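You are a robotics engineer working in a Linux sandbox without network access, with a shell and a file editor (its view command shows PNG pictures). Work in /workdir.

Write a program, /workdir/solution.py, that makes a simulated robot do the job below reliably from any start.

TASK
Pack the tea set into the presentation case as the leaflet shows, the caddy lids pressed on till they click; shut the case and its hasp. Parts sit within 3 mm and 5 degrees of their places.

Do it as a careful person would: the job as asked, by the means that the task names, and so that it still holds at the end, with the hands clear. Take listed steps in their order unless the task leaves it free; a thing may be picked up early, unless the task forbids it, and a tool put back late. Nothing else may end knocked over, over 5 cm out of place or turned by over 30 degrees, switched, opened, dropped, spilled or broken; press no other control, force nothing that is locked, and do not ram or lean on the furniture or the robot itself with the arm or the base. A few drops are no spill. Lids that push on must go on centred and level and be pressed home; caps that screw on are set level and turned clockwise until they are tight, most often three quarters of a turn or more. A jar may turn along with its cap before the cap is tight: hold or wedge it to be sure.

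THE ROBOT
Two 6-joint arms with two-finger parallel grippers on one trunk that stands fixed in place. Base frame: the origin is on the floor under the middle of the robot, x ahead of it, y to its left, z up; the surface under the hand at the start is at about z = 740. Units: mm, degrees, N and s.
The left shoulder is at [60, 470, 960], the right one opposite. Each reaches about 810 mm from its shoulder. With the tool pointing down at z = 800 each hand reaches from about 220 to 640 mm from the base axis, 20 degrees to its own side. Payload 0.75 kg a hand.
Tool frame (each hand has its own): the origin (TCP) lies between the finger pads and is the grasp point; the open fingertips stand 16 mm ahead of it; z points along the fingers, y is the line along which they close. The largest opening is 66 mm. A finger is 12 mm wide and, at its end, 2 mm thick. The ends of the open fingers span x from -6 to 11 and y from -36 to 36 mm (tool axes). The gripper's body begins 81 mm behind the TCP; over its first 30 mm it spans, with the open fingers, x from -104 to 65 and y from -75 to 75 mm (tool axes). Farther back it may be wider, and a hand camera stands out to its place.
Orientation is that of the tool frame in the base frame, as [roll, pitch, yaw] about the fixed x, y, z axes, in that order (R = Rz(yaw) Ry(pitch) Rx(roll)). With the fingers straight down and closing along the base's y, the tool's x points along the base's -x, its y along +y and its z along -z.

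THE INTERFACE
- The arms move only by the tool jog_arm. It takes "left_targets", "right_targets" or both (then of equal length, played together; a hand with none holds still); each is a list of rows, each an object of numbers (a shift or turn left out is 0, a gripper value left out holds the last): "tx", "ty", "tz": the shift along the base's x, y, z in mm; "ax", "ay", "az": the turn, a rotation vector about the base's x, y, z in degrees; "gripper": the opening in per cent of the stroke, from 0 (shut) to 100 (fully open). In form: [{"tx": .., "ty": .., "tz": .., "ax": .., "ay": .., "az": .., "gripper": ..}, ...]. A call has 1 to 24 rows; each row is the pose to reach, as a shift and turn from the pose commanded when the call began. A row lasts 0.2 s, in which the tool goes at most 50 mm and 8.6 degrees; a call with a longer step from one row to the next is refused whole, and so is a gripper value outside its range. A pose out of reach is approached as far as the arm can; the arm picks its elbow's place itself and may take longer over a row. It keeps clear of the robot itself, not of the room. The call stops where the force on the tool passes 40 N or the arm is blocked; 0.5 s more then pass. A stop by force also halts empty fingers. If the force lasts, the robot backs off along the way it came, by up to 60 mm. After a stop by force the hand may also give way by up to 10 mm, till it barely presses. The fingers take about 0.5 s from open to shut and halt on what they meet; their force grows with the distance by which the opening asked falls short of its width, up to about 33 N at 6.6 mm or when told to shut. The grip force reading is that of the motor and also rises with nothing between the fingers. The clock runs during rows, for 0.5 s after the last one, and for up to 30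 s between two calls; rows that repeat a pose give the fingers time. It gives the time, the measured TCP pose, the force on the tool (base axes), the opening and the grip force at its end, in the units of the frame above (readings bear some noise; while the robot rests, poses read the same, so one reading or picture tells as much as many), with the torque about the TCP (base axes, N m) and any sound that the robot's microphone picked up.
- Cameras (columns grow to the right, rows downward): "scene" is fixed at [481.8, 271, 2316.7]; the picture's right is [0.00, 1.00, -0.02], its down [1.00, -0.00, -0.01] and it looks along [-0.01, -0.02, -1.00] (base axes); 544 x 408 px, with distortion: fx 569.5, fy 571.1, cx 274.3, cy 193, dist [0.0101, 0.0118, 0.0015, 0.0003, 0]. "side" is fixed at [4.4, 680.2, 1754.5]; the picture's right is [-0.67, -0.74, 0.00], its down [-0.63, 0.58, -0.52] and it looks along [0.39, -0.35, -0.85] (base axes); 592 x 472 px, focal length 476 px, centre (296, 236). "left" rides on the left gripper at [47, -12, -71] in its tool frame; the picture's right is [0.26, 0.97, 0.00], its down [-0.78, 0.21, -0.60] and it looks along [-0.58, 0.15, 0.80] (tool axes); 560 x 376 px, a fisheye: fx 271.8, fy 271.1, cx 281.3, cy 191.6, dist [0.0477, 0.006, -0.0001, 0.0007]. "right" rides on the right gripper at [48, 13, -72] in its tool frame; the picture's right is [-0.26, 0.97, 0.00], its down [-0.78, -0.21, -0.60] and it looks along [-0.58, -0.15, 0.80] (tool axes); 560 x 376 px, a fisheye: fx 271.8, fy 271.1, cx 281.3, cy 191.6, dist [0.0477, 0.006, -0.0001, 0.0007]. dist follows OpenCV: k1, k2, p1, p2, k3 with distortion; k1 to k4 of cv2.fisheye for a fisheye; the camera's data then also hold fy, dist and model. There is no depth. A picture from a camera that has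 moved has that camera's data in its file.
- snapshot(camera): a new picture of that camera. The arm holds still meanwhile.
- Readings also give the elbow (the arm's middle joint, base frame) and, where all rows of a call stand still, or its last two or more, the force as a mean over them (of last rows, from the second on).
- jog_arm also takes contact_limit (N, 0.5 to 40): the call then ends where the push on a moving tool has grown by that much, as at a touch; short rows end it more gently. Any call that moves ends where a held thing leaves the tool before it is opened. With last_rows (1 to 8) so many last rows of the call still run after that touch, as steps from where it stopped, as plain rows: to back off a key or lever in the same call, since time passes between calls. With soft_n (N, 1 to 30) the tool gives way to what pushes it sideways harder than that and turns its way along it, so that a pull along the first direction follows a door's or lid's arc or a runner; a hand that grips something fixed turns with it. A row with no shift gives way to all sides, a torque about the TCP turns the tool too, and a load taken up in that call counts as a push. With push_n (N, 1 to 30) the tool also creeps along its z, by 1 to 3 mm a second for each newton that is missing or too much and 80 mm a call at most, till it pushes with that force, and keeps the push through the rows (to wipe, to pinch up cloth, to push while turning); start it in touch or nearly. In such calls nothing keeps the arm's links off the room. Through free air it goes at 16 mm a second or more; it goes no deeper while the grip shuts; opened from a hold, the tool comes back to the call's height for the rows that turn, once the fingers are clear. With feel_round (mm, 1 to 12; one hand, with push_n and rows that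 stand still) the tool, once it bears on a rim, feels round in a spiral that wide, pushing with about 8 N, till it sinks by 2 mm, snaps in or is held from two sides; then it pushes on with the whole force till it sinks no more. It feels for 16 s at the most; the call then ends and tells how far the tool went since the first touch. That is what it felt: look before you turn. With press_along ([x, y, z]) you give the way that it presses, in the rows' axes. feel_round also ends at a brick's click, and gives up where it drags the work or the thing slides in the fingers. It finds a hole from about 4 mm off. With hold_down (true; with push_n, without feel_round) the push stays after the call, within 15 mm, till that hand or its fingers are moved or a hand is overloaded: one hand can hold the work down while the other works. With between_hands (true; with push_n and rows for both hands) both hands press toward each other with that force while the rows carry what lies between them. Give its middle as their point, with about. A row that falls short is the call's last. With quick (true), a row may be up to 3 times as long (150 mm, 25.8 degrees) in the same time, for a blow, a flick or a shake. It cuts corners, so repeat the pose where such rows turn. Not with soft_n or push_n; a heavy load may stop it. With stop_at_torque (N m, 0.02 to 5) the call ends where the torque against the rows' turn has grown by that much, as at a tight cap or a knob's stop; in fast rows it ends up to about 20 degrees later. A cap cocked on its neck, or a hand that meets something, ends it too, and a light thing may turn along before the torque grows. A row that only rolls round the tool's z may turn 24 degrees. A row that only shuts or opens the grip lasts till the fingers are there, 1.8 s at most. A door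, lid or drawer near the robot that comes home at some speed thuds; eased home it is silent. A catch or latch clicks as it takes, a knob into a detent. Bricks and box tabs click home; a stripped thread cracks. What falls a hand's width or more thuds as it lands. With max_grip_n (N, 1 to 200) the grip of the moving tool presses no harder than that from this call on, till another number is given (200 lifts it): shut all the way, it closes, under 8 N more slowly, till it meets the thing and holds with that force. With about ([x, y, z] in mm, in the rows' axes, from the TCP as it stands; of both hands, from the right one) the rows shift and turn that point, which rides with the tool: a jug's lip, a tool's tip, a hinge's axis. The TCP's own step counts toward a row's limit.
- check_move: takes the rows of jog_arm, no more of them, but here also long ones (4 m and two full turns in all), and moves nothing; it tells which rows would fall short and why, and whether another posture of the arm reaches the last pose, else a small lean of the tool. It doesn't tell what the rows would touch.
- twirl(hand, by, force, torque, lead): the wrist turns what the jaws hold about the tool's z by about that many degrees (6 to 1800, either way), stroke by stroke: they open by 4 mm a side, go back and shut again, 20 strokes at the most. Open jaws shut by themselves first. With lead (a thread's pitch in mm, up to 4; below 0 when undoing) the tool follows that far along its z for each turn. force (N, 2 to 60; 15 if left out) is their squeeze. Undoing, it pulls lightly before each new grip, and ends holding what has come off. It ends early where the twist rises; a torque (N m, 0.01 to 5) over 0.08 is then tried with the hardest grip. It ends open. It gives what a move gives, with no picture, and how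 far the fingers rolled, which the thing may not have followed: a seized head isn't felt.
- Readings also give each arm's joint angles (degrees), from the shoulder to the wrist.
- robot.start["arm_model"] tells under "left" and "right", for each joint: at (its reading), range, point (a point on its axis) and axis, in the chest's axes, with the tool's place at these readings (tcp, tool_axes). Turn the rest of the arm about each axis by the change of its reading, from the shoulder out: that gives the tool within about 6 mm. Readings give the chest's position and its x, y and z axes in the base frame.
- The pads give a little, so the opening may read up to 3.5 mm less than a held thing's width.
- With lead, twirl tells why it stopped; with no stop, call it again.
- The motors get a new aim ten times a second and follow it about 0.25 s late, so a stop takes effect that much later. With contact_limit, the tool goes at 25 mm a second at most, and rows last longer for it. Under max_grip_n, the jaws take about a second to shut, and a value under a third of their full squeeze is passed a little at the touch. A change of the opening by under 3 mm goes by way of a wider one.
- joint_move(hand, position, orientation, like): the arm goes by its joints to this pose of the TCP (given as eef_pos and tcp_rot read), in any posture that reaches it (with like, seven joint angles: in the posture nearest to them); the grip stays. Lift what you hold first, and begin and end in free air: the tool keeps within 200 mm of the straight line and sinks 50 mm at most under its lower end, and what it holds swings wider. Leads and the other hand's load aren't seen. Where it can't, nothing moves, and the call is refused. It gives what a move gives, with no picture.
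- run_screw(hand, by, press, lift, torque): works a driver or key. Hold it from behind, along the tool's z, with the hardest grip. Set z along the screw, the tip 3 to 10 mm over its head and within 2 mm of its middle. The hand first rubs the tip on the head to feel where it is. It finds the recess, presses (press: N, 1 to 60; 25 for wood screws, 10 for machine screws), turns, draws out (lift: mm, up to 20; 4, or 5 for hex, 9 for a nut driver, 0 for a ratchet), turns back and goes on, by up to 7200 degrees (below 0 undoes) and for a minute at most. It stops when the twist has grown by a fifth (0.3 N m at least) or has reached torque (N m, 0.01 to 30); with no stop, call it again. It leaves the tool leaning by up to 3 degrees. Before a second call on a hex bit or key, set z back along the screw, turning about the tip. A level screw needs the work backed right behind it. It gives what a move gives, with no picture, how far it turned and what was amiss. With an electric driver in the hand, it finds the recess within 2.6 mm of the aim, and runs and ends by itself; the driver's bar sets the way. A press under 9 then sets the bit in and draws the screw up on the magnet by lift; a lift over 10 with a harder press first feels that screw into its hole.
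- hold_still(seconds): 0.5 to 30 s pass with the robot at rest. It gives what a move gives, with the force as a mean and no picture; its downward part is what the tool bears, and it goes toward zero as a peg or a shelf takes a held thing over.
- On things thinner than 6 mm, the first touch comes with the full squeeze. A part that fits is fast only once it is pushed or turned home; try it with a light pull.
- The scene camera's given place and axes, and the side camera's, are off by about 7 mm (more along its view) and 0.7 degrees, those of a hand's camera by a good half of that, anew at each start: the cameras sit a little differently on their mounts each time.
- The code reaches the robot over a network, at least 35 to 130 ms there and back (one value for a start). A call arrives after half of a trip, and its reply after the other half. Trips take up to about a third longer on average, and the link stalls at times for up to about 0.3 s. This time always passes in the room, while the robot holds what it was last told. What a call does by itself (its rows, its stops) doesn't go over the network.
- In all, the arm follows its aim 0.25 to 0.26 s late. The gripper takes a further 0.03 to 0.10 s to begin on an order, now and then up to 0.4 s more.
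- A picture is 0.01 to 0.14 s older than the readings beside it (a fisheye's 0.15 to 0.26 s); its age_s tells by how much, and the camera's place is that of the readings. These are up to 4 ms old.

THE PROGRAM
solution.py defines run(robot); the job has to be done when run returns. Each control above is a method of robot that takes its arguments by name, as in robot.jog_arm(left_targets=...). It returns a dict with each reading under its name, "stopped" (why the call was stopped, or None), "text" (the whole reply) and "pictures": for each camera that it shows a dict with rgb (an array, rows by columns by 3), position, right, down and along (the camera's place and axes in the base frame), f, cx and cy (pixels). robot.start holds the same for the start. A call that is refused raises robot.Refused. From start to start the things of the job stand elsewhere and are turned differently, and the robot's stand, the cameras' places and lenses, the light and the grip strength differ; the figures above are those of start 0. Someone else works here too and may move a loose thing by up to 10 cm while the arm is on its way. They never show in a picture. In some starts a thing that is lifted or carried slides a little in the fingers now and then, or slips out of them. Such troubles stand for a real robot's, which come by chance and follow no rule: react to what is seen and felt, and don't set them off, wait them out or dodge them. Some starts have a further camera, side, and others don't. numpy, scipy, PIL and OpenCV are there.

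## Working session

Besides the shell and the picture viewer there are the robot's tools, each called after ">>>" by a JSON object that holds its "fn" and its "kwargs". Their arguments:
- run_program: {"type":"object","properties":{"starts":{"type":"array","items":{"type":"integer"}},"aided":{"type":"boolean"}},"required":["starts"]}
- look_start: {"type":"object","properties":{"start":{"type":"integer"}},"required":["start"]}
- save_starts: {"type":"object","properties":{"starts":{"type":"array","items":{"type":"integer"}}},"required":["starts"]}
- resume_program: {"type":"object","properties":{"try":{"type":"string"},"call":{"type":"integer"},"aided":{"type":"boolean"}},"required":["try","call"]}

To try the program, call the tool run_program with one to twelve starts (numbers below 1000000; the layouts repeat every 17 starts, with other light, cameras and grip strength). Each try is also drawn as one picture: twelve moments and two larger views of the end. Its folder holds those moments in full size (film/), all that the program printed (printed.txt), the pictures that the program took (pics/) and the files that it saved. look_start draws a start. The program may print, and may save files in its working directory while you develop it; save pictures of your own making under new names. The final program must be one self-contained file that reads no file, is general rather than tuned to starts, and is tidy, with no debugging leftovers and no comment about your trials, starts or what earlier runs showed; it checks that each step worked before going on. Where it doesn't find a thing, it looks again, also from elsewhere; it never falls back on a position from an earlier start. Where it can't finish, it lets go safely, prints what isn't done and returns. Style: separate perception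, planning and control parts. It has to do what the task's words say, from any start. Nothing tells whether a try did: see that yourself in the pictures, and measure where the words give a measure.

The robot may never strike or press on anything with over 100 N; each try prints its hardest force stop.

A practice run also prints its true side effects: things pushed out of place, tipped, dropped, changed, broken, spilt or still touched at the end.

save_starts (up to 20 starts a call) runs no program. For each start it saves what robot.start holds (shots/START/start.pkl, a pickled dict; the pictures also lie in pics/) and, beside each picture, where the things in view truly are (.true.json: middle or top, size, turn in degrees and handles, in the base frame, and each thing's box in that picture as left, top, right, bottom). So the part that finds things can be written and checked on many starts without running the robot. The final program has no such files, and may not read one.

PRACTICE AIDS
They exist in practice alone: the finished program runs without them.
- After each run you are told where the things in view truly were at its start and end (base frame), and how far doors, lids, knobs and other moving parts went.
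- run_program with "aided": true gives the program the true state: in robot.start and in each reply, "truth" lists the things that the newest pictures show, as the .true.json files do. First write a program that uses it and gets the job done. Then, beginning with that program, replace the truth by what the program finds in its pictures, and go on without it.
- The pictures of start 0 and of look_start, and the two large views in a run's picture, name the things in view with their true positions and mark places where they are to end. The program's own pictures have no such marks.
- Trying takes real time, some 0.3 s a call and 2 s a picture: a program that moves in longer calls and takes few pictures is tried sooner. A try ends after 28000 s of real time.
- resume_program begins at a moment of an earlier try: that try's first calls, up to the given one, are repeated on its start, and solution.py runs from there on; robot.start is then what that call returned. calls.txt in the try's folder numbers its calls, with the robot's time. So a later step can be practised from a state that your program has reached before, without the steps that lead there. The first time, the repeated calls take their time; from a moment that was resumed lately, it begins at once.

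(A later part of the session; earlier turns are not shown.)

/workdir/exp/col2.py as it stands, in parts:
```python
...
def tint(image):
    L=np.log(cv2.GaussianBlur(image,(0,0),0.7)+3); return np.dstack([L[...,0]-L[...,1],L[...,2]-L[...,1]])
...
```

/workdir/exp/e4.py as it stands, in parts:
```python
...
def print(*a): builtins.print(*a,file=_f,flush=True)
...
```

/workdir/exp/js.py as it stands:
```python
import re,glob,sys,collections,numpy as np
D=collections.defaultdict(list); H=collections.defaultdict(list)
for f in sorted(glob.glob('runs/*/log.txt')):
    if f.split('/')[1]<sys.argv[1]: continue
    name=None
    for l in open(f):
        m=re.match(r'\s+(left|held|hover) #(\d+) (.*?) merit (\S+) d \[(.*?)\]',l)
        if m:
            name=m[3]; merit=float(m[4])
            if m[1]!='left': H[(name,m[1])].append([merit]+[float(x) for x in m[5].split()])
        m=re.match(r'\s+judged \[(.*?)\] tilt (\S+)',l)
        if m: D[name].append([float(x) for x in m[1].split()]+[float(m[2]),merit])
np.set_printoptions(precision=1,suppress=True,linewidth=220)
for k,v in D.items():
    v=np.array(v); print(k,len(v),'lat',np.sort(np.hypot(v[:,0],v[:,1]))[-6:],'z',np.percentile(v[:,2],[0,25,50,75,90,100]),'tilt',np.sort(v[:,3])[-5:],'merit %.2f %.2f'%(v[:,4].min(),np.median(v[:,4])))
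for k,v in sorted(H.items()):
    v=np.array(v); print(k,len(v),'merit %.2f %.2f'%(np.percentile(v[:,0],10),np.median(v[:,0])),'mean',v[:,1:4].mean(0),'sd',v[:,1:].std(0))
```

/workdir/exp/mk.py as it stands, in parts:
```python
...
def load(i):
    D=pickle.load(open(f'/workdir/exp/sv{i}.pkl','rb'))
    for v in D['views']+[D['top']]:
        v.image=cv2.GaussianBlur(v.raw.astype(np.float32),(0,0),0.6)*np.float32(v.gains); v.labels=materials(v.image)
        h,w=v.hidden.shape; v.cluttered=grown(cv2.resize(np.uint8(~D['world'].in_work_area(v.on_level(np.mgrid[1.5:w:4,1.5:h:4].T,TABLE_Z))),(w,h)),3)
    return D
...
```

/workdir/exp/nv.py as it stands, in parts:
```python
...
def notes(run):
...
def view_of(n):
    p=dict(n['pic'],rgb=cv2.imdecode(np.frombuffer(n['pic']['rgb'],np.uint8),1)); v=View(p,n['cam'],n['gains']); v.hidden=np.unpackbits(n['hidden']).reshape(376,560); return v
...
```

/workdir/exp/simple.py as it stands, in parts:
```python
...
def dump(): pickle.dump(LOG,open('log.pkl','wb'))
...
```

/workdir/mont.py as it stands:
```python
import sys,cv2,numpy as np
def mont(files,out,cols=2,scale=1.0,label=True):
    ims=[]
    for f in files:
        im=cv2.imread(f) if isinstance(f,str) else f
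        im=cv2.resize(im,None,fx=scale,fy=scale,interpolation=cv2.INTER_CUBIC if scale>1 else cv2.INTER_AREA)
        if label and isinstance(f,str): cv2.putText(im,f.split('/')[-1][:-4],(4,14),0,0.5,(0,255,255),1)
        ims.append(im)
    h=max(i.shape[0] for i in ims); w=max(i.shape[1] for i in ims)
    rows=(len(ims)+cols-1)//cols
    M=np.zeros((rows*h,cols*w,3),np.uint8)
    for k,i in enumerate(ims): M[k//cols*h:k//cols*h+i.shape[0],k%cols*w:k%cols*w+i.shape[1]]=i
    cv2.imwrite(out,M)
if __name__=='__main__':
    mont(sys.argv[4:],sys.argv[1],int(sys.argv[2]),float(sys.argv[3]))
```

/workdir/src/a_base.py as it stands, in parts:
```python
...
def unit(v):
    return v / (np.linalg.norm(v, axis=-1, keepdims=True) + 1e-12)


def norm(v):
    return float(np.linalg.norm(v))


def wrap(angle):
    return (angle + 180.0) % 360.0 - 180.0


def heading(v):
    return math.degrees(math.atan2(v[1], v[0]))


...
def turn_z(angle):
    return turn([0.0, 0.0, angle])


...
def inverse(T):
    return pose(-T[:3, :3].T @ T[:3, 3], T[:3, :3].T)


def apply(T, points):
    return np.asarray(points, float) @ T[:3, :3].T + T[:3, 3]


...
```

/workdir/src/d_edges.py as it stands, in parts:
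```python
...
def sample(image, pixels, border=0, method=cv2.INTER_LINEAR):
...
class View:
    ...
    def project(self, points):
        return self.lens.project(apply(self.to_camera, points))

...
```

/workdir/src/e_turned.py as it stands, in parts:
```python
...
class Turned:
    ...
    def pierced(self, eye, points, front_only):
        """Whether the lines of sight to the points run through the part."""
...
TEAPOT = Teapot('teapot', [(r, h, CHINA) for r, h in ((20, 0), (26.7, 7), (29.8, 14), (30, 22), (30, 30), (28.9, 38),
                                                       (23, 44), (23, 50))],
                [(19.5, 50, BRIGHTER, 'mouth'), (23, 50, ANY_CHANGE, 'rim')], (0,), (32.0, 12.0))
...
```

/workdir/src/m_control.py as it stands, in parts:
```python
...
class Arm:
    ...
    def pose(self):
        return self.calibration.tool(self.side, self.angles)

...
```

```bash
cd /workdir && cat exp/nv.py; sed -n 118,156p src/j_find.py; cat src/c_colour.py; cat src/j_eyes.py
```

```text
"views of a run's notes: nv.py run n1 n2 ... [full] [half=..]"
from mk import *
from mont import mont
S={s.name:s for s in TEA_SET}
def notes(run):
    pic=None; out=[]; start=None
    for name,kw,o in calls_of(run,False):
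        if name=='start': start=o
        if name=='snapshot': pic=(kw['camera'],o['pictures'][kw['camera']]); tr=o.get('truth')
        if name=='note' and kw['kind']=='view': out.append(dict(kw,pic=pic[1],side=pic[0],truth=tr))
    G={}
    for side in SIDES:
        p=start['pictures'].get(side) if start.get('pictures') else None
        G[side]=white_balance(dict(p,rgb=cv2.imdecode(np.frombuffer(p['rgb'],np.uint8),1))) if p and start['time_s']==0 else np.ones(3)
    for n in out: n['gains']=n.get('gains',G[n['side']])
    return out
def view_of(n):
    p=dict(n['pic'],rgb=cv2.imdecode(np.frombuffer(n['pic']['rgb'],np.uint8),1)); v=View(p,n['cam'],n['gains']); v.hidden=np.unpackbits(n['hidden']).reshape(376,560); return v
def agree(shape,T,v,half=45,n=300,label='',reach=3):
    p=apply(T,shape.middle); e=shape.outline(apply(inverse(T),v.eye)).placed(T); m=v.match(e,reach,v.hidden); P=e.point[m.visible]; miss=m.misses(v,P)
    im=crop(v,p,half,n,(),None); _,pr=gaze(None or vars(sys.modules['sol']),v,p,half,n)
    for u,f,d in zip(pr(P),m.found,miss): cv2.circle(im,(int(u[0]*4),int(u[1]*4)),5,(0,0,255) if not f else (0,255,0) if abs(d)<.9 else (255,100,0) if d>0 else (0,220,255),-1,cv2.LINE_AA,2)
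    cv2.putText(im,label,(2,12),0,.45,(255,255,255)); return im
if __name__=='__main__':
    N={n['n']:n for n in notes(sys.argv[1])}; ims=[]; full='full' in sys.argv
    for a in sys.argv[2:]:
        if not a.isdigit(): continue
        n=N[int(a)]; v=view_of(n); sh=S[n['shape']]; lab='%s %s %.2f'%(a,n['what'],n['merit'])
        if full:
            im=draw(v,[(apply(n['T'],sh.outline(apply(inverse(n['T']),v.eye)).point),(0,0,255))],1.0); cv2.putText(im,lab,(2,12),0,.45,(255,255,255)); ims.append(im)
        else: ims.append(agree(sh,n['T'],v,max(45,sh.span+8),label=lab))
    mont(ims,'v/a.png',3 if full else 5,1)
            for yaw in range(0, 360, 30) if tilt % 180 else [0]:
                T = over_spot(turn_z(yaw) @ turn([0, tilt, 0]))
                points = apply(T, shape.body)
                lowest = points[:, 2].min(where=points[:, 0] > min(world.middle[0] - TABLE_NEAR, spot[0] - 5.0), initial=np.inf)
                yield shifted(T, UP * (level - lowest)), LYING_TILTED if tilt % 180 else LYING_FLAT
    if np.ptp(levels):
        downhill = unit((levels.mean() - levels) @ ring.outward)
        for tilt in (12, 25):
            yield world.dropped(shape, over_spot(turn(np.cross(UP, downhill) * tilt))), LYING_TILTED
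    if world.over_case(spot, 10.0):
        top = max([TABLE_Z + INSERT_TOP] + [apply(part.T, UP * part.shape.height)[2] for part in world.parts
                                            if norm((part.middle - spot)[:2]) < 45.0])
        for tilt, yaw in [(0, 0)] + [(tilt, yaw) for tilt in (15, 30, 50) for yaw in range(0, 360, 45)]:
            T = over_spot(turn_z(yaw) @ turn([0, tilt, 0]))
            for level in np.arange(top, TABLE_Z + INSERT_TOP - 0.6 * shape.height, -8.0):
                yield shifted(T, UP * (level - apply(T, shape.body)[:, 2].min())), CAUGHT


def scoop_rests(world, T):
    """Ways in which the scoop may rest about the pose T: level, or with one end on something higher."""
    level = pose(T[:3, 3], turn_z(heading(T[:3, 0])))
    poses = [world.dropped(SCOOP, level @ pose(R=turn([0, pitch, 0]))) for pitch in np.arange(-12, 12.1, 0.5)]
    lowest = min(poses, key=lambda T: T[2, 3])
    prior = LYING_FLAT if lowest[2, 2] > 0.9999 else spread(8, 8, 0.3, 0.5, 0.5, 10)
    return [(shifted(lowest, lowest[:3, 1] * side), prior) for side in (0.0, 2.5, -2.5)]


def evidence(view, hidden, edges, uv, normals):
    """How well the picture bears out each edge sample at the pixels uv (up to 1), and whether it can tell."""
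    seen = sample(hidden, uv, 1, cv2.INTER_NEAREST) == 0
    step = normals * max(1.5, 1.8 * view.scale_at(edges.point.mean(0)))
    inner, outer = np.log(sample(view.image, np.stack([uv - step, uv + step])) + 10)
    sharp = np.clip(strength(outer - inner, edges.change) / 0.3, -0.5, 1.0)
    within = np.maximum(view.holds(uv - step, edges.inside), sharp * (edges.inside >= MIRROR))
    bounds = np.maximum(within - view.holds(uv + step, edges.inside), np.where(view.lenient(edges, uv), 0.7 * sharp, -1.0))
    return seen * np.where(edges.inside > 0, bounds, sharp), seen


def contrast(shape, T, sights, shifts):

# ======================================================================
# Perception: materials, told apart by their tint (log of red and of blue over green)
# ======================================================================

DARK, TABLE, GREY, BOARD, LINING, BAMBOO, BROWN, RED, RUST, GREEN, OLIVE, NAVY, CLOTH = range(13)

TINT_STREAKS = [
    (TABLE, (-0.22, -0.06), (-0.14, -0.04)), (GREY, (-0.04, 0.0), (0.04, -0.10)),
    (GREY, (-0.03, 0.0), (-0.03, 0.14)), (BOARD, (0.13, -0.25), (0.215, -0.37)),
    (LINING, (0.16, -0.52), (0.36, -1.30)), (BAMBOO, (0.24, -0.46), (0.37, -0.70)),
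    (BROWN, (0.26, -0.16), (0.42, -0.52)), (BROWN, (0.42, -0.52), (0.54, -0.90)),
    (RED, (0.50, -0.02), (1.40, -0.08)), (RUST, (0.65, -0.38), (1.20, -0.42)),
    (GREEN, (-0.38, -0.24), (-0.95, -0.47)), (OLIVE, (-0.12, -0.52), (-0.60, -0.54)),
    (NAVY, (-0.07, 0.33), (-0.22, 0.65)), (CLOTH, (-0.27, 0.44), (-0.55, 0.70))]
TINT_STEP, TINT_SPAN = 0.01, 1.6


def material_table():
    axis = np.arange(-TINT_SPAN, TINT_SPAN, TINT_STEP) + TINT_STEP / 2
    tints = np.stack(np.meshgrid(axis, axis, indexing='ij'), -1)
    distances = []
    for _, a, b in TINT_STREAKS:
        a, b = vec(*a), vec(*b)
        along = np.clip((tints - a) @ (b - a) / norm(b - a) ** 2, 0, 1)
        distances.append(np.linalg.norm(tints - a - along[..., None] * (b - a), axis=-1))
    return np.array([streak[0] for streak in TINT_STREAKS], np.uint8)[np.argmin(distances, 0)]


MATERIAL_OF_TINT = material_table()


def tint_cells(image):
    level = np.log(cv2.GaussianBlur(image, (0, 0), 0.5) + 3)
    cells = (level[..., [0, 2]] - level[..., [1]] + TINT_SPAN) / TINT_STEP
    return np.clip(cells, 0, len(MATERIAL_OF_TINT) - 1).astype(int)


def materials(image):
    cells = tint_cells(image)
    return np.where(image.max(2) < 16, DARK, MATERIAL_OF_TINT[cells[..., 0], cells[..., 1]]).astype(np.uint8)


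def among(labels, kinds):
    table = np.zeros(256, bool)
    table[list(kinds)] = True
    return table[labels]


def white_balance(picture):
    """Gains that give the table top and the wooden boards their known tints."""
    image = np.asarray(picture['rgb'])[..., :3].astype(np.float32)
    cells = tint_cells(image)[image.max(2) > 45]
    counts = np.zeros(MATERIAL_OF_TINT.shape)
    np.add.at(counts, (cells[:, 0], cells[:, 1]), 1)
    counts = cv2.GaussianBlur(counts, (0, 0), 1.5)
    span = 18

    def around(tint):
        i, j = (round((t + TINT_SPAN) / TINT_STEP) for t in tint)
        return counts[i - span:i + span + 1, j - span:j + span + 1]

    both = around((-0.17, -0.05)) * (around((0.17, -0.32)) + 0.1 * around((0.18, -0.6)))
    i, j = np.unravel_index(both.argmax(), both.shape)
    return np.exp(-vec(i - span + 0.5, 0, j - span + 0.5) * TINT_STEP)


class Eyes:
    """Takes pictures, and places their cameras by the edges of the case and the boards."""

    def __init__(self, robot, world):
        self.robot, self.world, self.calibration = robot, world, world.calibration
        pictures = robot.start['pictures']
        self.gains = {camera: white_balance(pictures[camera]) for camera in ('scene',) + SIDES}
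        self.blank = {side: self._seat(side, pictures[side], robot.start[side + '_finger_gap']) for side in SIDES}

    def _seat(self, side, picture, gap):
        """Finds the camera's place on the hand; gives a view that knows how far each pixel is from being hidden."""
        calibration = self.calibration
        view = View(picture, calibration.mount(side))
        calibration.seat_camera(side, camera_seat(view, gap))
        calibration.observe(view, lambda x: calibration.mount(side, x),
                            [(lambda eye: finger_outline(gap), lambda x: small_poses(0 * x[..., :6]), view.hidden)], (2, 2))
        free = np.pad(1 - (view.hidden | finger_mask(view, pose(), FULL_GAP)), 1)
        view.inset = cv2.distanceTransform(free, cv2.DIST_L2, 3)[1:-1, 1:-1]
        return view

    def _place(self, name):
        return lambda x: self.calibration.landmark(name, x)

    def _shapes(self, names, hidden):
        return [(lambda eye, name=name: self.world.landmark_outline(name, eye), self._place(name), hidden)
                for name in names]

    def _covered(self, view, margin):
        covered = np.zeros_like(view.hidden)
        for points in self.world.covers():
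            paint_hull(covered, view, points)
        return grown(covered, margin) | view.hidden

    def overhead(self, picture=None):
        picture = picture or self.robot.snapshot(camera='scene')['pictures']['scene']
        return View(picture, self.calibration.mount('scene'), self.gains['scene'])

    def find_landmarks(self):
        """Finds the case and the boards afresh from above; gives the view."""
        view = self.overhead()
        if not self.world.survey_from_above(view):
            raise Trouble('the case or a board is not in sight')
        before = self.world.landmarks()
        self.calibration.observe(view, lambda x: self.calibration.mount('scene', x),
                                 self._shapes(before, self._covered(view, 1)), (4, 3, 2, 2))
        self.world.follow(before)
        self.world.update_leaflet(view)
        return view

    def look(self, arm):
        """A view from the arm's camera; it also tells how the part in the hand sits there."""
        calibration, side = self.calibration, arm.side
        picture = self.robot.snapshot(camera=side)['pictures'][side]
        arm.angles = arm.linkage.solve(camera_pose(picture) @ inverse(calibration.base[side]))[0]
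        view = View(picture, arm.pose @ calibration.mount(side), self.gains[side])
        view.side, view.angles = side, arm.angles
        view.hidden |= finger_mask(view, arm.pose, arm.gap)
        gilded = np.zeros_like(view.hidden)
        paint_hull(gilded, view, self.world.case_hulls()[0])
        view.labels[(gilded > 0) & (view.labels == BOARD)] = GREY
        if arm.load:
            seen = see_in_hand(view, arm.pose, arm.load.shape, arm.hold)
            arm.load.merit = seen.merit
            arm.carry(arm.load, inverse(arm.pose) @ seen.T)
        before = self.world.landmarks()
        self.locate(view)
        if view.astray:
            for name in view.astray:
                calibration.loosen(name, (6.0, 6.0, 2.0))
            self.locate(view)
        self.world.follow(before)
        arm.carry(arm.load, arm.hold)
        return view

    def locate(self, view):
        """Places a hand's view by the landmarks and learns from it, unless they are not where they should be.

        Afterwards view.astray names the landmarks that were not, and view.anchor is the case's pose.
        """
        calibration, world = self.calibration, self.world

        def camera(x):
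            return calibration.tool(view.side, view.angles, x) @ calibration.mount(view.side, x)

        view.place(camera(calibration.x))
        covered = self._covered(view, 4)
        names, doubt = [], 0.0
        for name, T in world.landmarks().items():
            points = apply(T, world.landmark_outline(name, apply(inverse(T), view.eye)).point)
            points = points[sample(covered, view.project(points), 1, cv2.INTER_NEAREST) == 0]
            if len(points) >= 6:
                names.append(name)
                doubt = max(doubt, calibration.doubt(view, camera, self._place(name), points[::4]))
        guesses = [None] if names else []
        if doubt > 12.0:
            guesses += [calibration.explain_turn(camera, view.T[:3, :3] @ rotvec) for rotvec in rough_turns(view, world)]
        reaches = [reach for reach in (20, 14, 10, 7) if reach < 3 * doubt] + [5, 3, 2, 2]
        before, fits = calibration.state(), []
        for guess in guesses:
            counts = calibration.observe(view, camera, self._shapes(names, covered), reaches, guess)
            fits.append((np.sum(counts, 0) @ vec(1.0, -0.62), dict(zip(names, counts)), calibration.state()))
            calibration.restore(before)
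            if np.sum(counts, 0) @ vec(1.0, -0.85) > 0.0 and fits[-1][0] > 25.0:
                break
        merit, view.support, after = max(fits, key=lambda fit: fit[0], default=(0.0, {}, before))
        view.astray = [name for name, (agreeing, visible) in view.support.items()
                       if agreeing < (0.6 if name == 'case' else 0.5) * visible - 8]
        if not view.astray and (doubt < 20.0 or merit > 12.0):
            calibration.restore(after)
        view.place(camera(calibration.x))
        view.anchor = world.case
        height, width = view.hidden.shape
        ground = view.on_level(np.mgrid[1.5:width:4, 1.5:height:4].T, TABLE_Z)
        view.cluttered = grown(cv2.resize(np.uint8(~world.in_work_area(ground)), (width, height)), 3)

    def relocate(self, view):
        """Places an earlier view anew, by what has been learnt since."""
        before = self.calibration.state()
        self.calibration.forget_slack(view.side, 0.0)
        self.locate(view)
        self.calibration.restore(before)
        view.place(self.world.case @ inverse(view.anchor) @ view.T)
```

```bash
cd /workdir && cat > exp/ty.py <<'EOF'
"teapot yaw in close views against the truth"
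from nv import *
import glob, pickle, os
if not os.path.exists('/tmp/ty.pkl'):
    D=[]
    for r in sorted(glob.glob('runs/*/calls.pkl')):
        run=r.split('/')[1]
        if run<'012': continue
        try: N=[n for n in notes(run) if n['shape']=='teapot' and n['truth']]
        except Exception as e: print(run,e); continue
        for n in N:
            t=[t for t in n['truth'] if t['name']=='teapot']
            if t: D.append(dict(n,run=run,truth=t[0]))
    pickle.dump(D,open('/tmp/ty.pkl','wb'))
D=pickle.load(open('/tmp/ty.pkl','rb'))
def lines():
    out=[]
    for tube in TEAPOT.TUBES:
        knots=np.insert(tube,1,0.0,1); out.append((np.concatenate([knots[:-1]+t*np.diff(knots,axis=0) for t in (0.17,0.5,0.83)]), np.tile(unit(np.diff(knots[:,:3],axis=0)),(3,1))))
    return map(np.concatenate,zip(*out))
S_,A_=lines()
def score(T,v):
    eye=apply(inverse(T),v.eye); across=unit(np.cross(A_,S_[:,:3]-eye))
    tot=0
    for sgn in (1,-1):
        inner=S_[:,:3]+sgn*across*(S_[:,3:]-1.2); outer=S_[:,:3]+sgn*across*(S_[:,3:]+1.2)
        uv=v.project(apply(T,np.stack([inner,outer])))
        L=np.log(sample(v.image,uv)+3); tint=np.minimum(np.linalg.norm(L[...,[0,2]]-L[...,[1]],axis=-1),0.45)
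        ok=(sample(v.hidden,uv,1,cv2.INTER_NEAREST)==0).all(0)&~TEAPOT.pierced(eye,outer,False)
        tot+=((tint[1]-tint[0])*ok).sum()
    return tot
if __name__=='__main__':
  for n in D:
    v=view_of(n); angs=np.arange(-16,16.1,1.0)
    sc=[score(n['T']@pose(R=turn_z(a)),v) for a in angs]; a=angs[np.argmax(sc)]
    e=wrap(heading(n['T'][:3,0])-n['truth']['yaw'])
    print(n['run'],n['n'],n['what'],'err %.1f'%e,'new %.1f'%(e+a),'peak %.1f at0 %.1f'%(max(sc),sc[16]))
EOF
./py exp/ty.py
```

```text
016_start13 33 hover err -86.4 new -95.4 peak 0.6 at0 0.1
016_start13 42 held err -86.6 new -70.6 peak 0.2 at0 0.1
016_start13 44 held err -86.3 new -82.3 peak 0.2 at0 0.1
016_start13 53 left err -87.0 new -79.0 peak 0.2 at0 0.1
016_start9 38 hover err 161.2 new 177.2 peak 1.9 at0 0.0
016_start9 47 held err 164.8 new 180.8 peak 8.0 at0 -1.1
016_start9 49 held err 164.7 new 180.7 peak 8.2 at0 -0.7
016_start9 59 left err 165.3 new 181.3 peak 8.9 at0 -2.1
021_start14 38 hover err 0.5 new 0.5 peak 4.4 at0 4.4
021_start14 46 held err 1.0 new 1.0 peak 9.9 at0 9.9
021_start14 48 held err 0.9 new 0.9 peak 9.0 at0 9.0
021_start14 60 left err 0.1 new 0.1 peak 13.7 at0 13.7
021_start6 46 hover err 0.4 new 0.4 peak 6.6 at0 6.6
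021_start6 91 hover err -2.1 new -3.1 peak 3.0 at0 2.7
021_start6 129 hover err -0.2 new -0.2 peak 11.0 at0 11.0
021_start6 137 held err 1.0 new 0.0 peak 10.0 at0 8.7
021_start6 139 held err 0.4 new -0.6 peak 9.8 at0 8.3
021_start6 148 left err 0.8 new -0.2 peak 14.2 at0 12.8
021_start9 44 hover err 0.4 new 0.4 peak 5.4 at0 5.4
021_start9 52 held err 0.5 new -0.5 peak 8.3 at0 7.9
021_start9 54 held err 0.0 new 0.0 peak 8.7 at0 8.7
021_start9 65 left err 0.9 new 0.9 peak 12.5 at0 12.5
023_start20 69 hover err 0.2 new 0.2 peak 8.4 at0 8.4
023_start20 75 held err 0.1 new -0.9 peak 11.7 at0 11.4
023_start20 77 held err 0.5 new 0.5 peak 11.5 at0 11.5
023_start20 88 left err -0.1 new -0.1 peak 16.6 at0 16.6
025_start0 138 hover err -0.4 new -0.4 peak 11.7 at0 11.7
025_start0 147 held err -0.1 new -1.1 peak 12.3 at0 11.7
025_start0 149 held err -0.1 new -1.1 peak 12.2 at0 11.5
025_start0 159 left err -0.8 new -0.8 peak 16.7 at0 16.7
025_start1 87 hover err 0.2 new 0.2 peak 11.9 at0 11.9
025_start1 93 held err 0.7 new -0.3 peak 9.8 at0 9.2
025_start1 95 held err 0.4 new -0.6 peak 9.5 at0 8.4
025_start1 103 left err 0.1 new -0.9 peak 13.9 at0 13.5
025_start2 87 hover err -0.5 new -0.5 peak 5.1 at0 5.1
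025_start2 95 held err -0.3 new -1.3 peak 11.6 at0 11.1
025_start2 97 held err -0.2 new -1.2 peak 11.3 at0 10.5
025_start2 104 left err -0.4 new -0.4 peak 14.1 at0 14.1
025_start3 79 hover err 0.4 new 0.4 peak 8.3 at0 8.3
025_start3 85 held err 0.6 new 0.6 peak 8.3 at0 8.3
025_start3 87 held err 0.8 new 0.8 peak 7.6 at0 7.6
025_start3 95 left err 0.3 new 0.3 peak 12.2 at0 12.2
025_start7 82 hover err 0.2 new 0.2 peak 7.4 at0 7.4
025_start7 88 held err 0.8 new -0.2 peak 8.6 at0 8.3
025_start7 90 held err 1.0 new 1.0 peak 9.0 at0 9.0
025_start7 96 left err 0.9 new 0.9 peak 11.6 at0 11.6
025_start9 47 hover err 0.4 new 0.4 peak 5.2 at0 5.2
025_start9 53 held err 0.7 new 0.7 peak 8.8 at0 8.8
025_start9 55 held err 0.4 new 0.4 peak 9.3 at0 9.3
025_start9 63 left err 0.4 new 0.4 peak 13.9 at0 13.9
031_start10 56 hover err 0.8 new 0.8 peak 9.3 at0 9.3
031_start10 62 held err 0.6 new 0.6 peak 10.0 at0 10.0
031_start10 64 held err -0.1 new 0.9 peak 9.9 at0 9.8
031_start10 70 left err 0.1 new 0.1 peak 14.3 at0 14.3
031_start13 83 hover err -0.5 new -0.5 peak 8.5 at0 8.5
031_start13 89 held err 0.1 new -0.9 peak 6.3 at0 4.9
031_start13 91 held err 0.4 new -1.6 peak 6.8 at0 4.4
031_start13 101 left err -0.2 new -0.2 peak 12.9 at0 12.9
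031_start15 107 hover err -0.6 new -0.6 peak 8.8 at0 8.8
031_start15 114 held err -0.5 new -1.5 peak 11.9 at0 10.6
031_start15 116 held err -0.0 new -1.0 peak 11.7 at0 10.0
031_start15 126 left err -0.3 new -0.3 peak 16.1 at0 16.1
031_start16 68 hover err -0.9 new -0.9 peak 7.3 at0 7.3
031_start16 74 held err 0.0 new 0.0 peak 4.4 at0 4.4
031_start16 79 left err -0.3 new -0.3 peak 3.8 at0 3.8
031_start16 82 hover err 0.0 new 0.0 peak 4.7 at0 4.7
031_start16 91 held err 0.0 new -1.0 peak 10.6 at0 9.9
031_start16 93 held err -0.1 new -1.1 peak 11.1 at0 10.5
031_start16 103 left err -0.5 new -0.5 peak 14.0 at0 14.0
031_start4 68 hover err 0.2 new 0.2 peak 8.5 at0 8.5
031_start4 75 held err 4.9 new -0.1 peak 7.5 at0 -0.6
031_start4 77 held err 5.4 new 0.4 peak 5.9 at0 -0.8
031_start4 84 left err 4.3 new -0.7 peak 10.7 at0 -0.3
031_start5 74 hover err -0.4 new -0.4 peak 11.0 at0 11.0
031_start5 80 held err 0.2 new -0.8 peak 10.6 at0 8.0
031_start5 82 held err 0.5 new -0.5 peak 10.4 at0 8.0
031_start5 92 left err -0.2 new -1.2 peak 15.7 at0 14.2
```

```bash
cd /workdir && grep -n "class Sunk" -A22 src/e_shapes.py src/j_find.py | cut -d- -f3- ; ./py exp/js.py 025 | head -14; cat src/l_places.py src/f_layout.py | head -150
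```

```text
src/j_find.py:14:class Sunk:
    """A shape as it shows when it is sunk into something up to a level; up is the upright in its frame."""

    def __init__(self, shape, up, level):
        self.shape, self.up, self.level, self.middle, self.core = shape, up, level, shape.middle, self

    def outline(self, eye):
        edges = self.shape.outline(eye)
        return edges[edges.point @ self.up > self.level]


class Footprints:
    """What some views show just above the ground, in the cells of a grid."""
    cell = 3.0

    def __init__(self, world, views, low, high):
        self.world, self.views = world, views
        grid = np.stack(np.meshgrid(*(np.arange(a, b, self.cell) for a, b in zip(low, high)), [0.0], indexing='ij'), -1)
        self.shape, self.points = grid.shape[:2], grid.reshape(-1, 3)
        self.points[:, 2] = world.ground(self.points) + 7.0
        self.open = world.in_work_area(self.points)
        self.pixels = [view.project(self.points) for view in views]
        self.labels = np.array([sample(view.labels, uv, DARK, cv2.INTER_NEAREST) for view, uv in zip(views, self.pixels)])
teapot 12 lat [1.5 1.5 1.6 1.7 1.7 2.5] z [-0.6 -0.1 -0.   0.1  0.4  0.4] tilt [0.8 0.9 0.9 1.  1.1] merit 0.70 0.80
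pitcher 12 lat [1.3 1.3 1.5 1.5 1.9 2.9] z [0.9 1.1 1.2 1.4 1.5 1.5] tilt [0.4 0.5 0.9 0.9 1.1] merit 0.81 0.86
infuser 11 lat [0.7 0.8 0.9 1.7 1.9 2.1] z [0.1 0.5 0.7 0.9 1.1 1.1] tilt [0.7 0.8 0.8 0.9 1.2] merit 0.70 0.79
sieve 12 lat [1.4 1.5 1.6 1.7 2.1 3.1] z [-1.7 -1.4 -1.3 -1.2 -1.  -1. ] tilt [0.6 0.7 0.8 1.  2.7] merit 0.56 0.80
teapot lid 11 lat [0.8 0.9 1.4 1.6 1.8 2.6] z [1.  1.2 1.9 2.2 2.4 2.9] tilt [1.7 1.8 2.1 2.6 3.3] merit 0.68 0.74
red caddy 11 lat [1.  1.5 1.5 1.8 1.9 2.5] z [-1.5 -0.9 -0.5 -0.2 -0.2  0.1] tilt [0.7 0.7 0.9 1.2 2.3] merit 0.60 0.67
green caddy 11 lat [0.9 0.9 1.1 1.3 1.3 1.5] z [-1.9 -1.6 -1.4 -0.2  0.2  0.8] tilt [1.2 1.4 1.8 2.1 2.8] merit 0.63 0.67
saucer 45 lat [1.7 1.7 1.8 2.1 2.1 2.3] z [-1.9 -0.5 -0.2  0.2  2.5  4.2] tilt [2.9 2.9 2.9 3.1 3.1] merit 0.71 0.76
cup 51 lat [2.6 2.8 2.9 2.9 3.  3.2] z [-0.9 -0.1  0.2  0.4  0.6  0.8] tilt [1.2 1.2 1.3 1.5 7.1] merit 0.64 0.82
scoop 110 lat [2.5 2.7 2.8 2.8 3.1 3.3] z [-2.4 -0.7 -0.2  0.5  1.3  2.3] tilt [2.4 2.6 3.  3.  5.2] merit 0.85 0.88
('cup', 'held') 121 merit 0.69 0.73 mean [ 0.2 -0.   0. ] sd [0.6 0.7 0.7 0.9 0.7 0.1]
('cup', 'hover') 73 merit 0.66 0.77 mean [0.1 0.4 0.3] sd [2.1 1.4 0.4 0.5 0.4 3.1]
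('green caddy', 'held') 32 merit 0.71 0.77 mean [ 0.1 -0.1  0.2] sd [0.4 0.6 0.4 0.6 0.6 0.1]
('green caddy', 'hover') 24 merit 0.42 0.71 mean [ 0.1 -0.7 -0.2] sd [2.1 2.2 0.2 0.  0.  1.3]

# ======================================================================
# Planning: the places of the parts, in the leaflet's order
# ======================================================================

class Place:
    """Where a part belongs: over a well, its foot at a height, having passed a rim at another (case's frame).

    It is sunk so deep into what bears it, unless it goes over that, as a caddy's lid does.
    """

    def __init__(self, name, shape, well, foot, rim, base=None):
        self.name, self.shape, self.base = name, shape, base
        self.T = pose([*WELLS[well][:2], foot] if well else [0.0, np.mean(SCOOP_SLOT), foot])
        self.entry = rim - foot
        self.sunk = 0.0 if shape in CADDY_LIDS else self.entry


def in_well(name, shape):
    return Place(name, shape, name, INSERT_TOP - WELLS[name][3], INSERT_TOP)


def on_top(name, shape, base, entry):
    rim = base.T[2, 3] + base.shape.height
    return Place(name, shape, base.name, rim - entry, rim, base)


def leaflet_places():
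    teapot, pitcher = in_well('teapot', TEAPOT), in_well('pitcher', PITCHER)
    infuser = on_top('infuser', INFUSER, teapot, 31.0)
    pot_lid = Place('teapot lid', POT_LID, 'teapot', infuser.T[2, 3] + INFUSER.height - 7.0,
                    infuser.T[2, 3] + INFUSER.height, infuser)
    caddies = [in_well('red caddy', RED_CADDY), in_well('green caddy', GREEN_CADDY)]
    saucers = [in_well('saucer %d' % number, SAUCER) for number in (1, 2, 3, 4)]
    return ([teapot, pitcher, infuser, on_top('sieve', SIEVE, pitcher, 8.0), pot_lid] + caddies
            + [on_top(shape.name, shape, caddy, 12.5) for shape, caddy in zip(CADDY_LIDS, caddies)] + saucers
            + [on_top('cup' + saucer.name[-2:], CUP, saucer, 9.0) for saucer in saucers]
            + [Place('scoop', SCOOP, None, INSERT_TOP - SCOOP_SLOT_DEPTH, INSERT_TOP)])


PLACES = leaflet_places()

# ======================================================================
# Perception: the table, the boards and the case in the overhead picture
# ======================================================================

class Chart:
    """A grid on a level plane over the table."""
    low, cell, shape = vec(120.0, -1000.0), 4.0, (230, 500)

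    def __init__(self, view, height):
        self.view, self.height = view, height
        self.points = self.point(np.moveaxis(np.indices(self.shape), 0, -1))
        self.labels = sample(view.labels, view.project(self.points), GREY, cv2.INTER_NEAREST)

    def point(self, index):
        xy = self.low + self.cell * np.asarray(index)
        return np.concatenate([xy, np.full(xy.shape[:-1] + (1,), self.height)], -1)

    def stencil(self, centre, size, shapes):
        """Paints convex shapes, given as (points, label), as they would show in a square of the chart."""
        canvas = np.full((2 * size + 1,) * 2, TABLE, np.uint8)
        eye = self.view.eye
        for points, label in shapes:
            flat = eye + (points - eye) * ((self.height - eye[2]) / (points[:, 2] - eye[2]))[:, None]
            cells = np.round((flat - centre)[:, 1::-1] / self.cell + size).astype(np.int32)
            cv2.fillConvexPoly(canvas, cv2.convexHull(cells), int(label))
        return canvas

    def search(self, near, reach, yaws, size, shapes, worth):
        """The pose near a point at which the shapes agree best; worth[painted label] scores each seen label."""
        reach = int(reach / self.cell)
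        index = np.round((near[:2] - self.low) / self.cell).astype(int)
        centre = self.point(index)
        margin = size + reach
        seen = np.pad(self.labels, margin, constant_values=GREY)[
            index[0]:index[0] + 2 * margin + 1, index[1]:index[1] + 2 * margin + 1]
        gain = {label: np.float32([scores.get(k, 0.0) for k in range(CLOTH + 1)])[seen]
                for label, scores in worth.items()}
        best = (-np.inf, None)
        for yaw in yaws:
            T = pose([centre[0], centre[1], TABLE_Z], turn_z(yaw))
            painted = self.stencil(centre, size, shapes(T))
            total = sum(cv2.matchTemplate(gain[label], np.float32(painted == label), cv2.TM_CCORR) for label in gain)
            shift = np.array(np.unravel_index(total.argmax(), total.shape)) - reach
            if total.max() > best[0]:
                best = (total.max(), shifted(T, np.r_[shift * self.cell, 0.0]))
        return best[1], best[0] * self.cell ** 2

    def densest(self, mask, width):
        density = cv2.GaussianBlur(np.float32(mask), (0, 0), width / self.cell)
        return self.point(np.unravel_index(density.argmax(), self.shape))


def spot_case(view, yaws, lid_angles):
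    """The case's rough pose and the angle of its lid, from among those given, in an overhead view; or None."""
    chart = Chart(view, TABLE_Z + INSERT_TOP)

    def shapes(T, lid_angle):
        lid = T @ lid_pose(lid_angle)
        painted = [(apply(T, box_points(*CASE_BOX)), NAVY),
                   (apply(T, box_points(vec(*-CASE_INNER, INSERT_TOP), vec(*CASE_INNER, INSERT_TOP))), LINING),
                   (apply(lid, box_points(*LID_BOX)), NAVY)]
        if apply(inverse(lid), view.eye)[2] < CASE_TOP:
            painted.append((apply(lid, box_points(vec(*-CASE_INNER, CASE_TOP), vec(*CASE_INNER, CASE_TOP))), BAMBOO))
        return painted

    outside = {TABLE: -1.0, BOARD: -0.5}
    worth = {NAVY: {NAVY: 1.0, LINING: -1.0, **outside}, LINING: {LINING: 1.0, NAVY: -1.0, **outside},
             BAMBOO: {LINING: 0.5, NAVY: 0.5, **outside}}
    near = chart.densest(cv2.erode(np.uint8(among(chart.labels, (LINING, NAVY))), np.ones((5, 5))), 90.0)
    fits = []
    for angle in lid_angles:
        T, score = chart.search(near, 160.0, yaws, 85, lambda T: shapes(T, angle), worth)
        T, score = chart.search(T[:3, 3], 24.0, heading(T[:3, 0]) + np.arange(-7, 8), 85, lambda T: shapes(T, angle), worth)
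        fits.append((score, T, angle))
    say('   case seen', [(round(f[0]), f[2]) for f in fits])  #DEV
    score, T, angle = max(fits, key=lambda fit: fit[0])
    return (T, angle) if score > 15000 else None


def spot_boards(view):
    """Rough poses of the wooden boards in an overhead view, the left one first."""
    chart = Chart(view, TABLE_Z + BOARD_THICK)
    corners = box_points(vec(*-BOARD_HALF, BOARD_THICK), vec(*BOARD_HALF, BOARD_THICK))
    wood = cv2.erode(np.uint8(chart.labels == BOARD), np.ones((5, 5)))
    boards = []
    for _ in range(2):
        near, yaws = chart.densest(wood, 80.0), np.arange(-40, 41, 4)
        for reach in (100.0, 16.0):
            T, score = chart.search(near, reach, yaws, 60, lambda T: [(apply(T, corners), BOARD)],
                                    {BOARD: {BOARD: 1.0, TABLE: -2.0}})
            near, yaws = T[:3, 3], heading(T[:3, 0]) + np.arange(-3, 3.1, 0.5)
        wood[np.all(np.abs(apply(inverse(T), chart.points)[..., :2]) < BOARD_HALF + 60, -1)] = 0
        if score > 15000:
            boards.append(T)
    return sorted(boards, key=lambda T: -T[1, 3])


def spot_leaflet(view):
    """The corners of the largest bright, grey patch on the table in an overhead view, or None."""
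    chart = Chart(view, TABLE_Z)
    brightness = sample(view.image @ np.float32(BRIGHTER), view.project(chart.points))
    table = np.median(brightness[chart.labels == TABLE])
    paper = np.uint8((chart.labels == GREY) & (brightness > 1.35 * table) & (chart.points[..., 0] > 550))
    paper = cv2.morphologyEx(cv2.morphologyEx(paper, cv2.MORPH_CLOSE, np.ones((3, 3))), cv2.MORPH_OPEN, np.ones((3, 3)))
    contours = cv2.findContours(paper, cv2.RETR_EXTERNAL, cv2.CHAIN_APPROX_SIMPLE)[0]
    hulls = [cv2.convexHull(contour) for contour in contours]
    hulls = [hull for hull in hulls if cv2.contourArea(hull) * chart.cell ** 2 > 25000]
    if not hulls:
```

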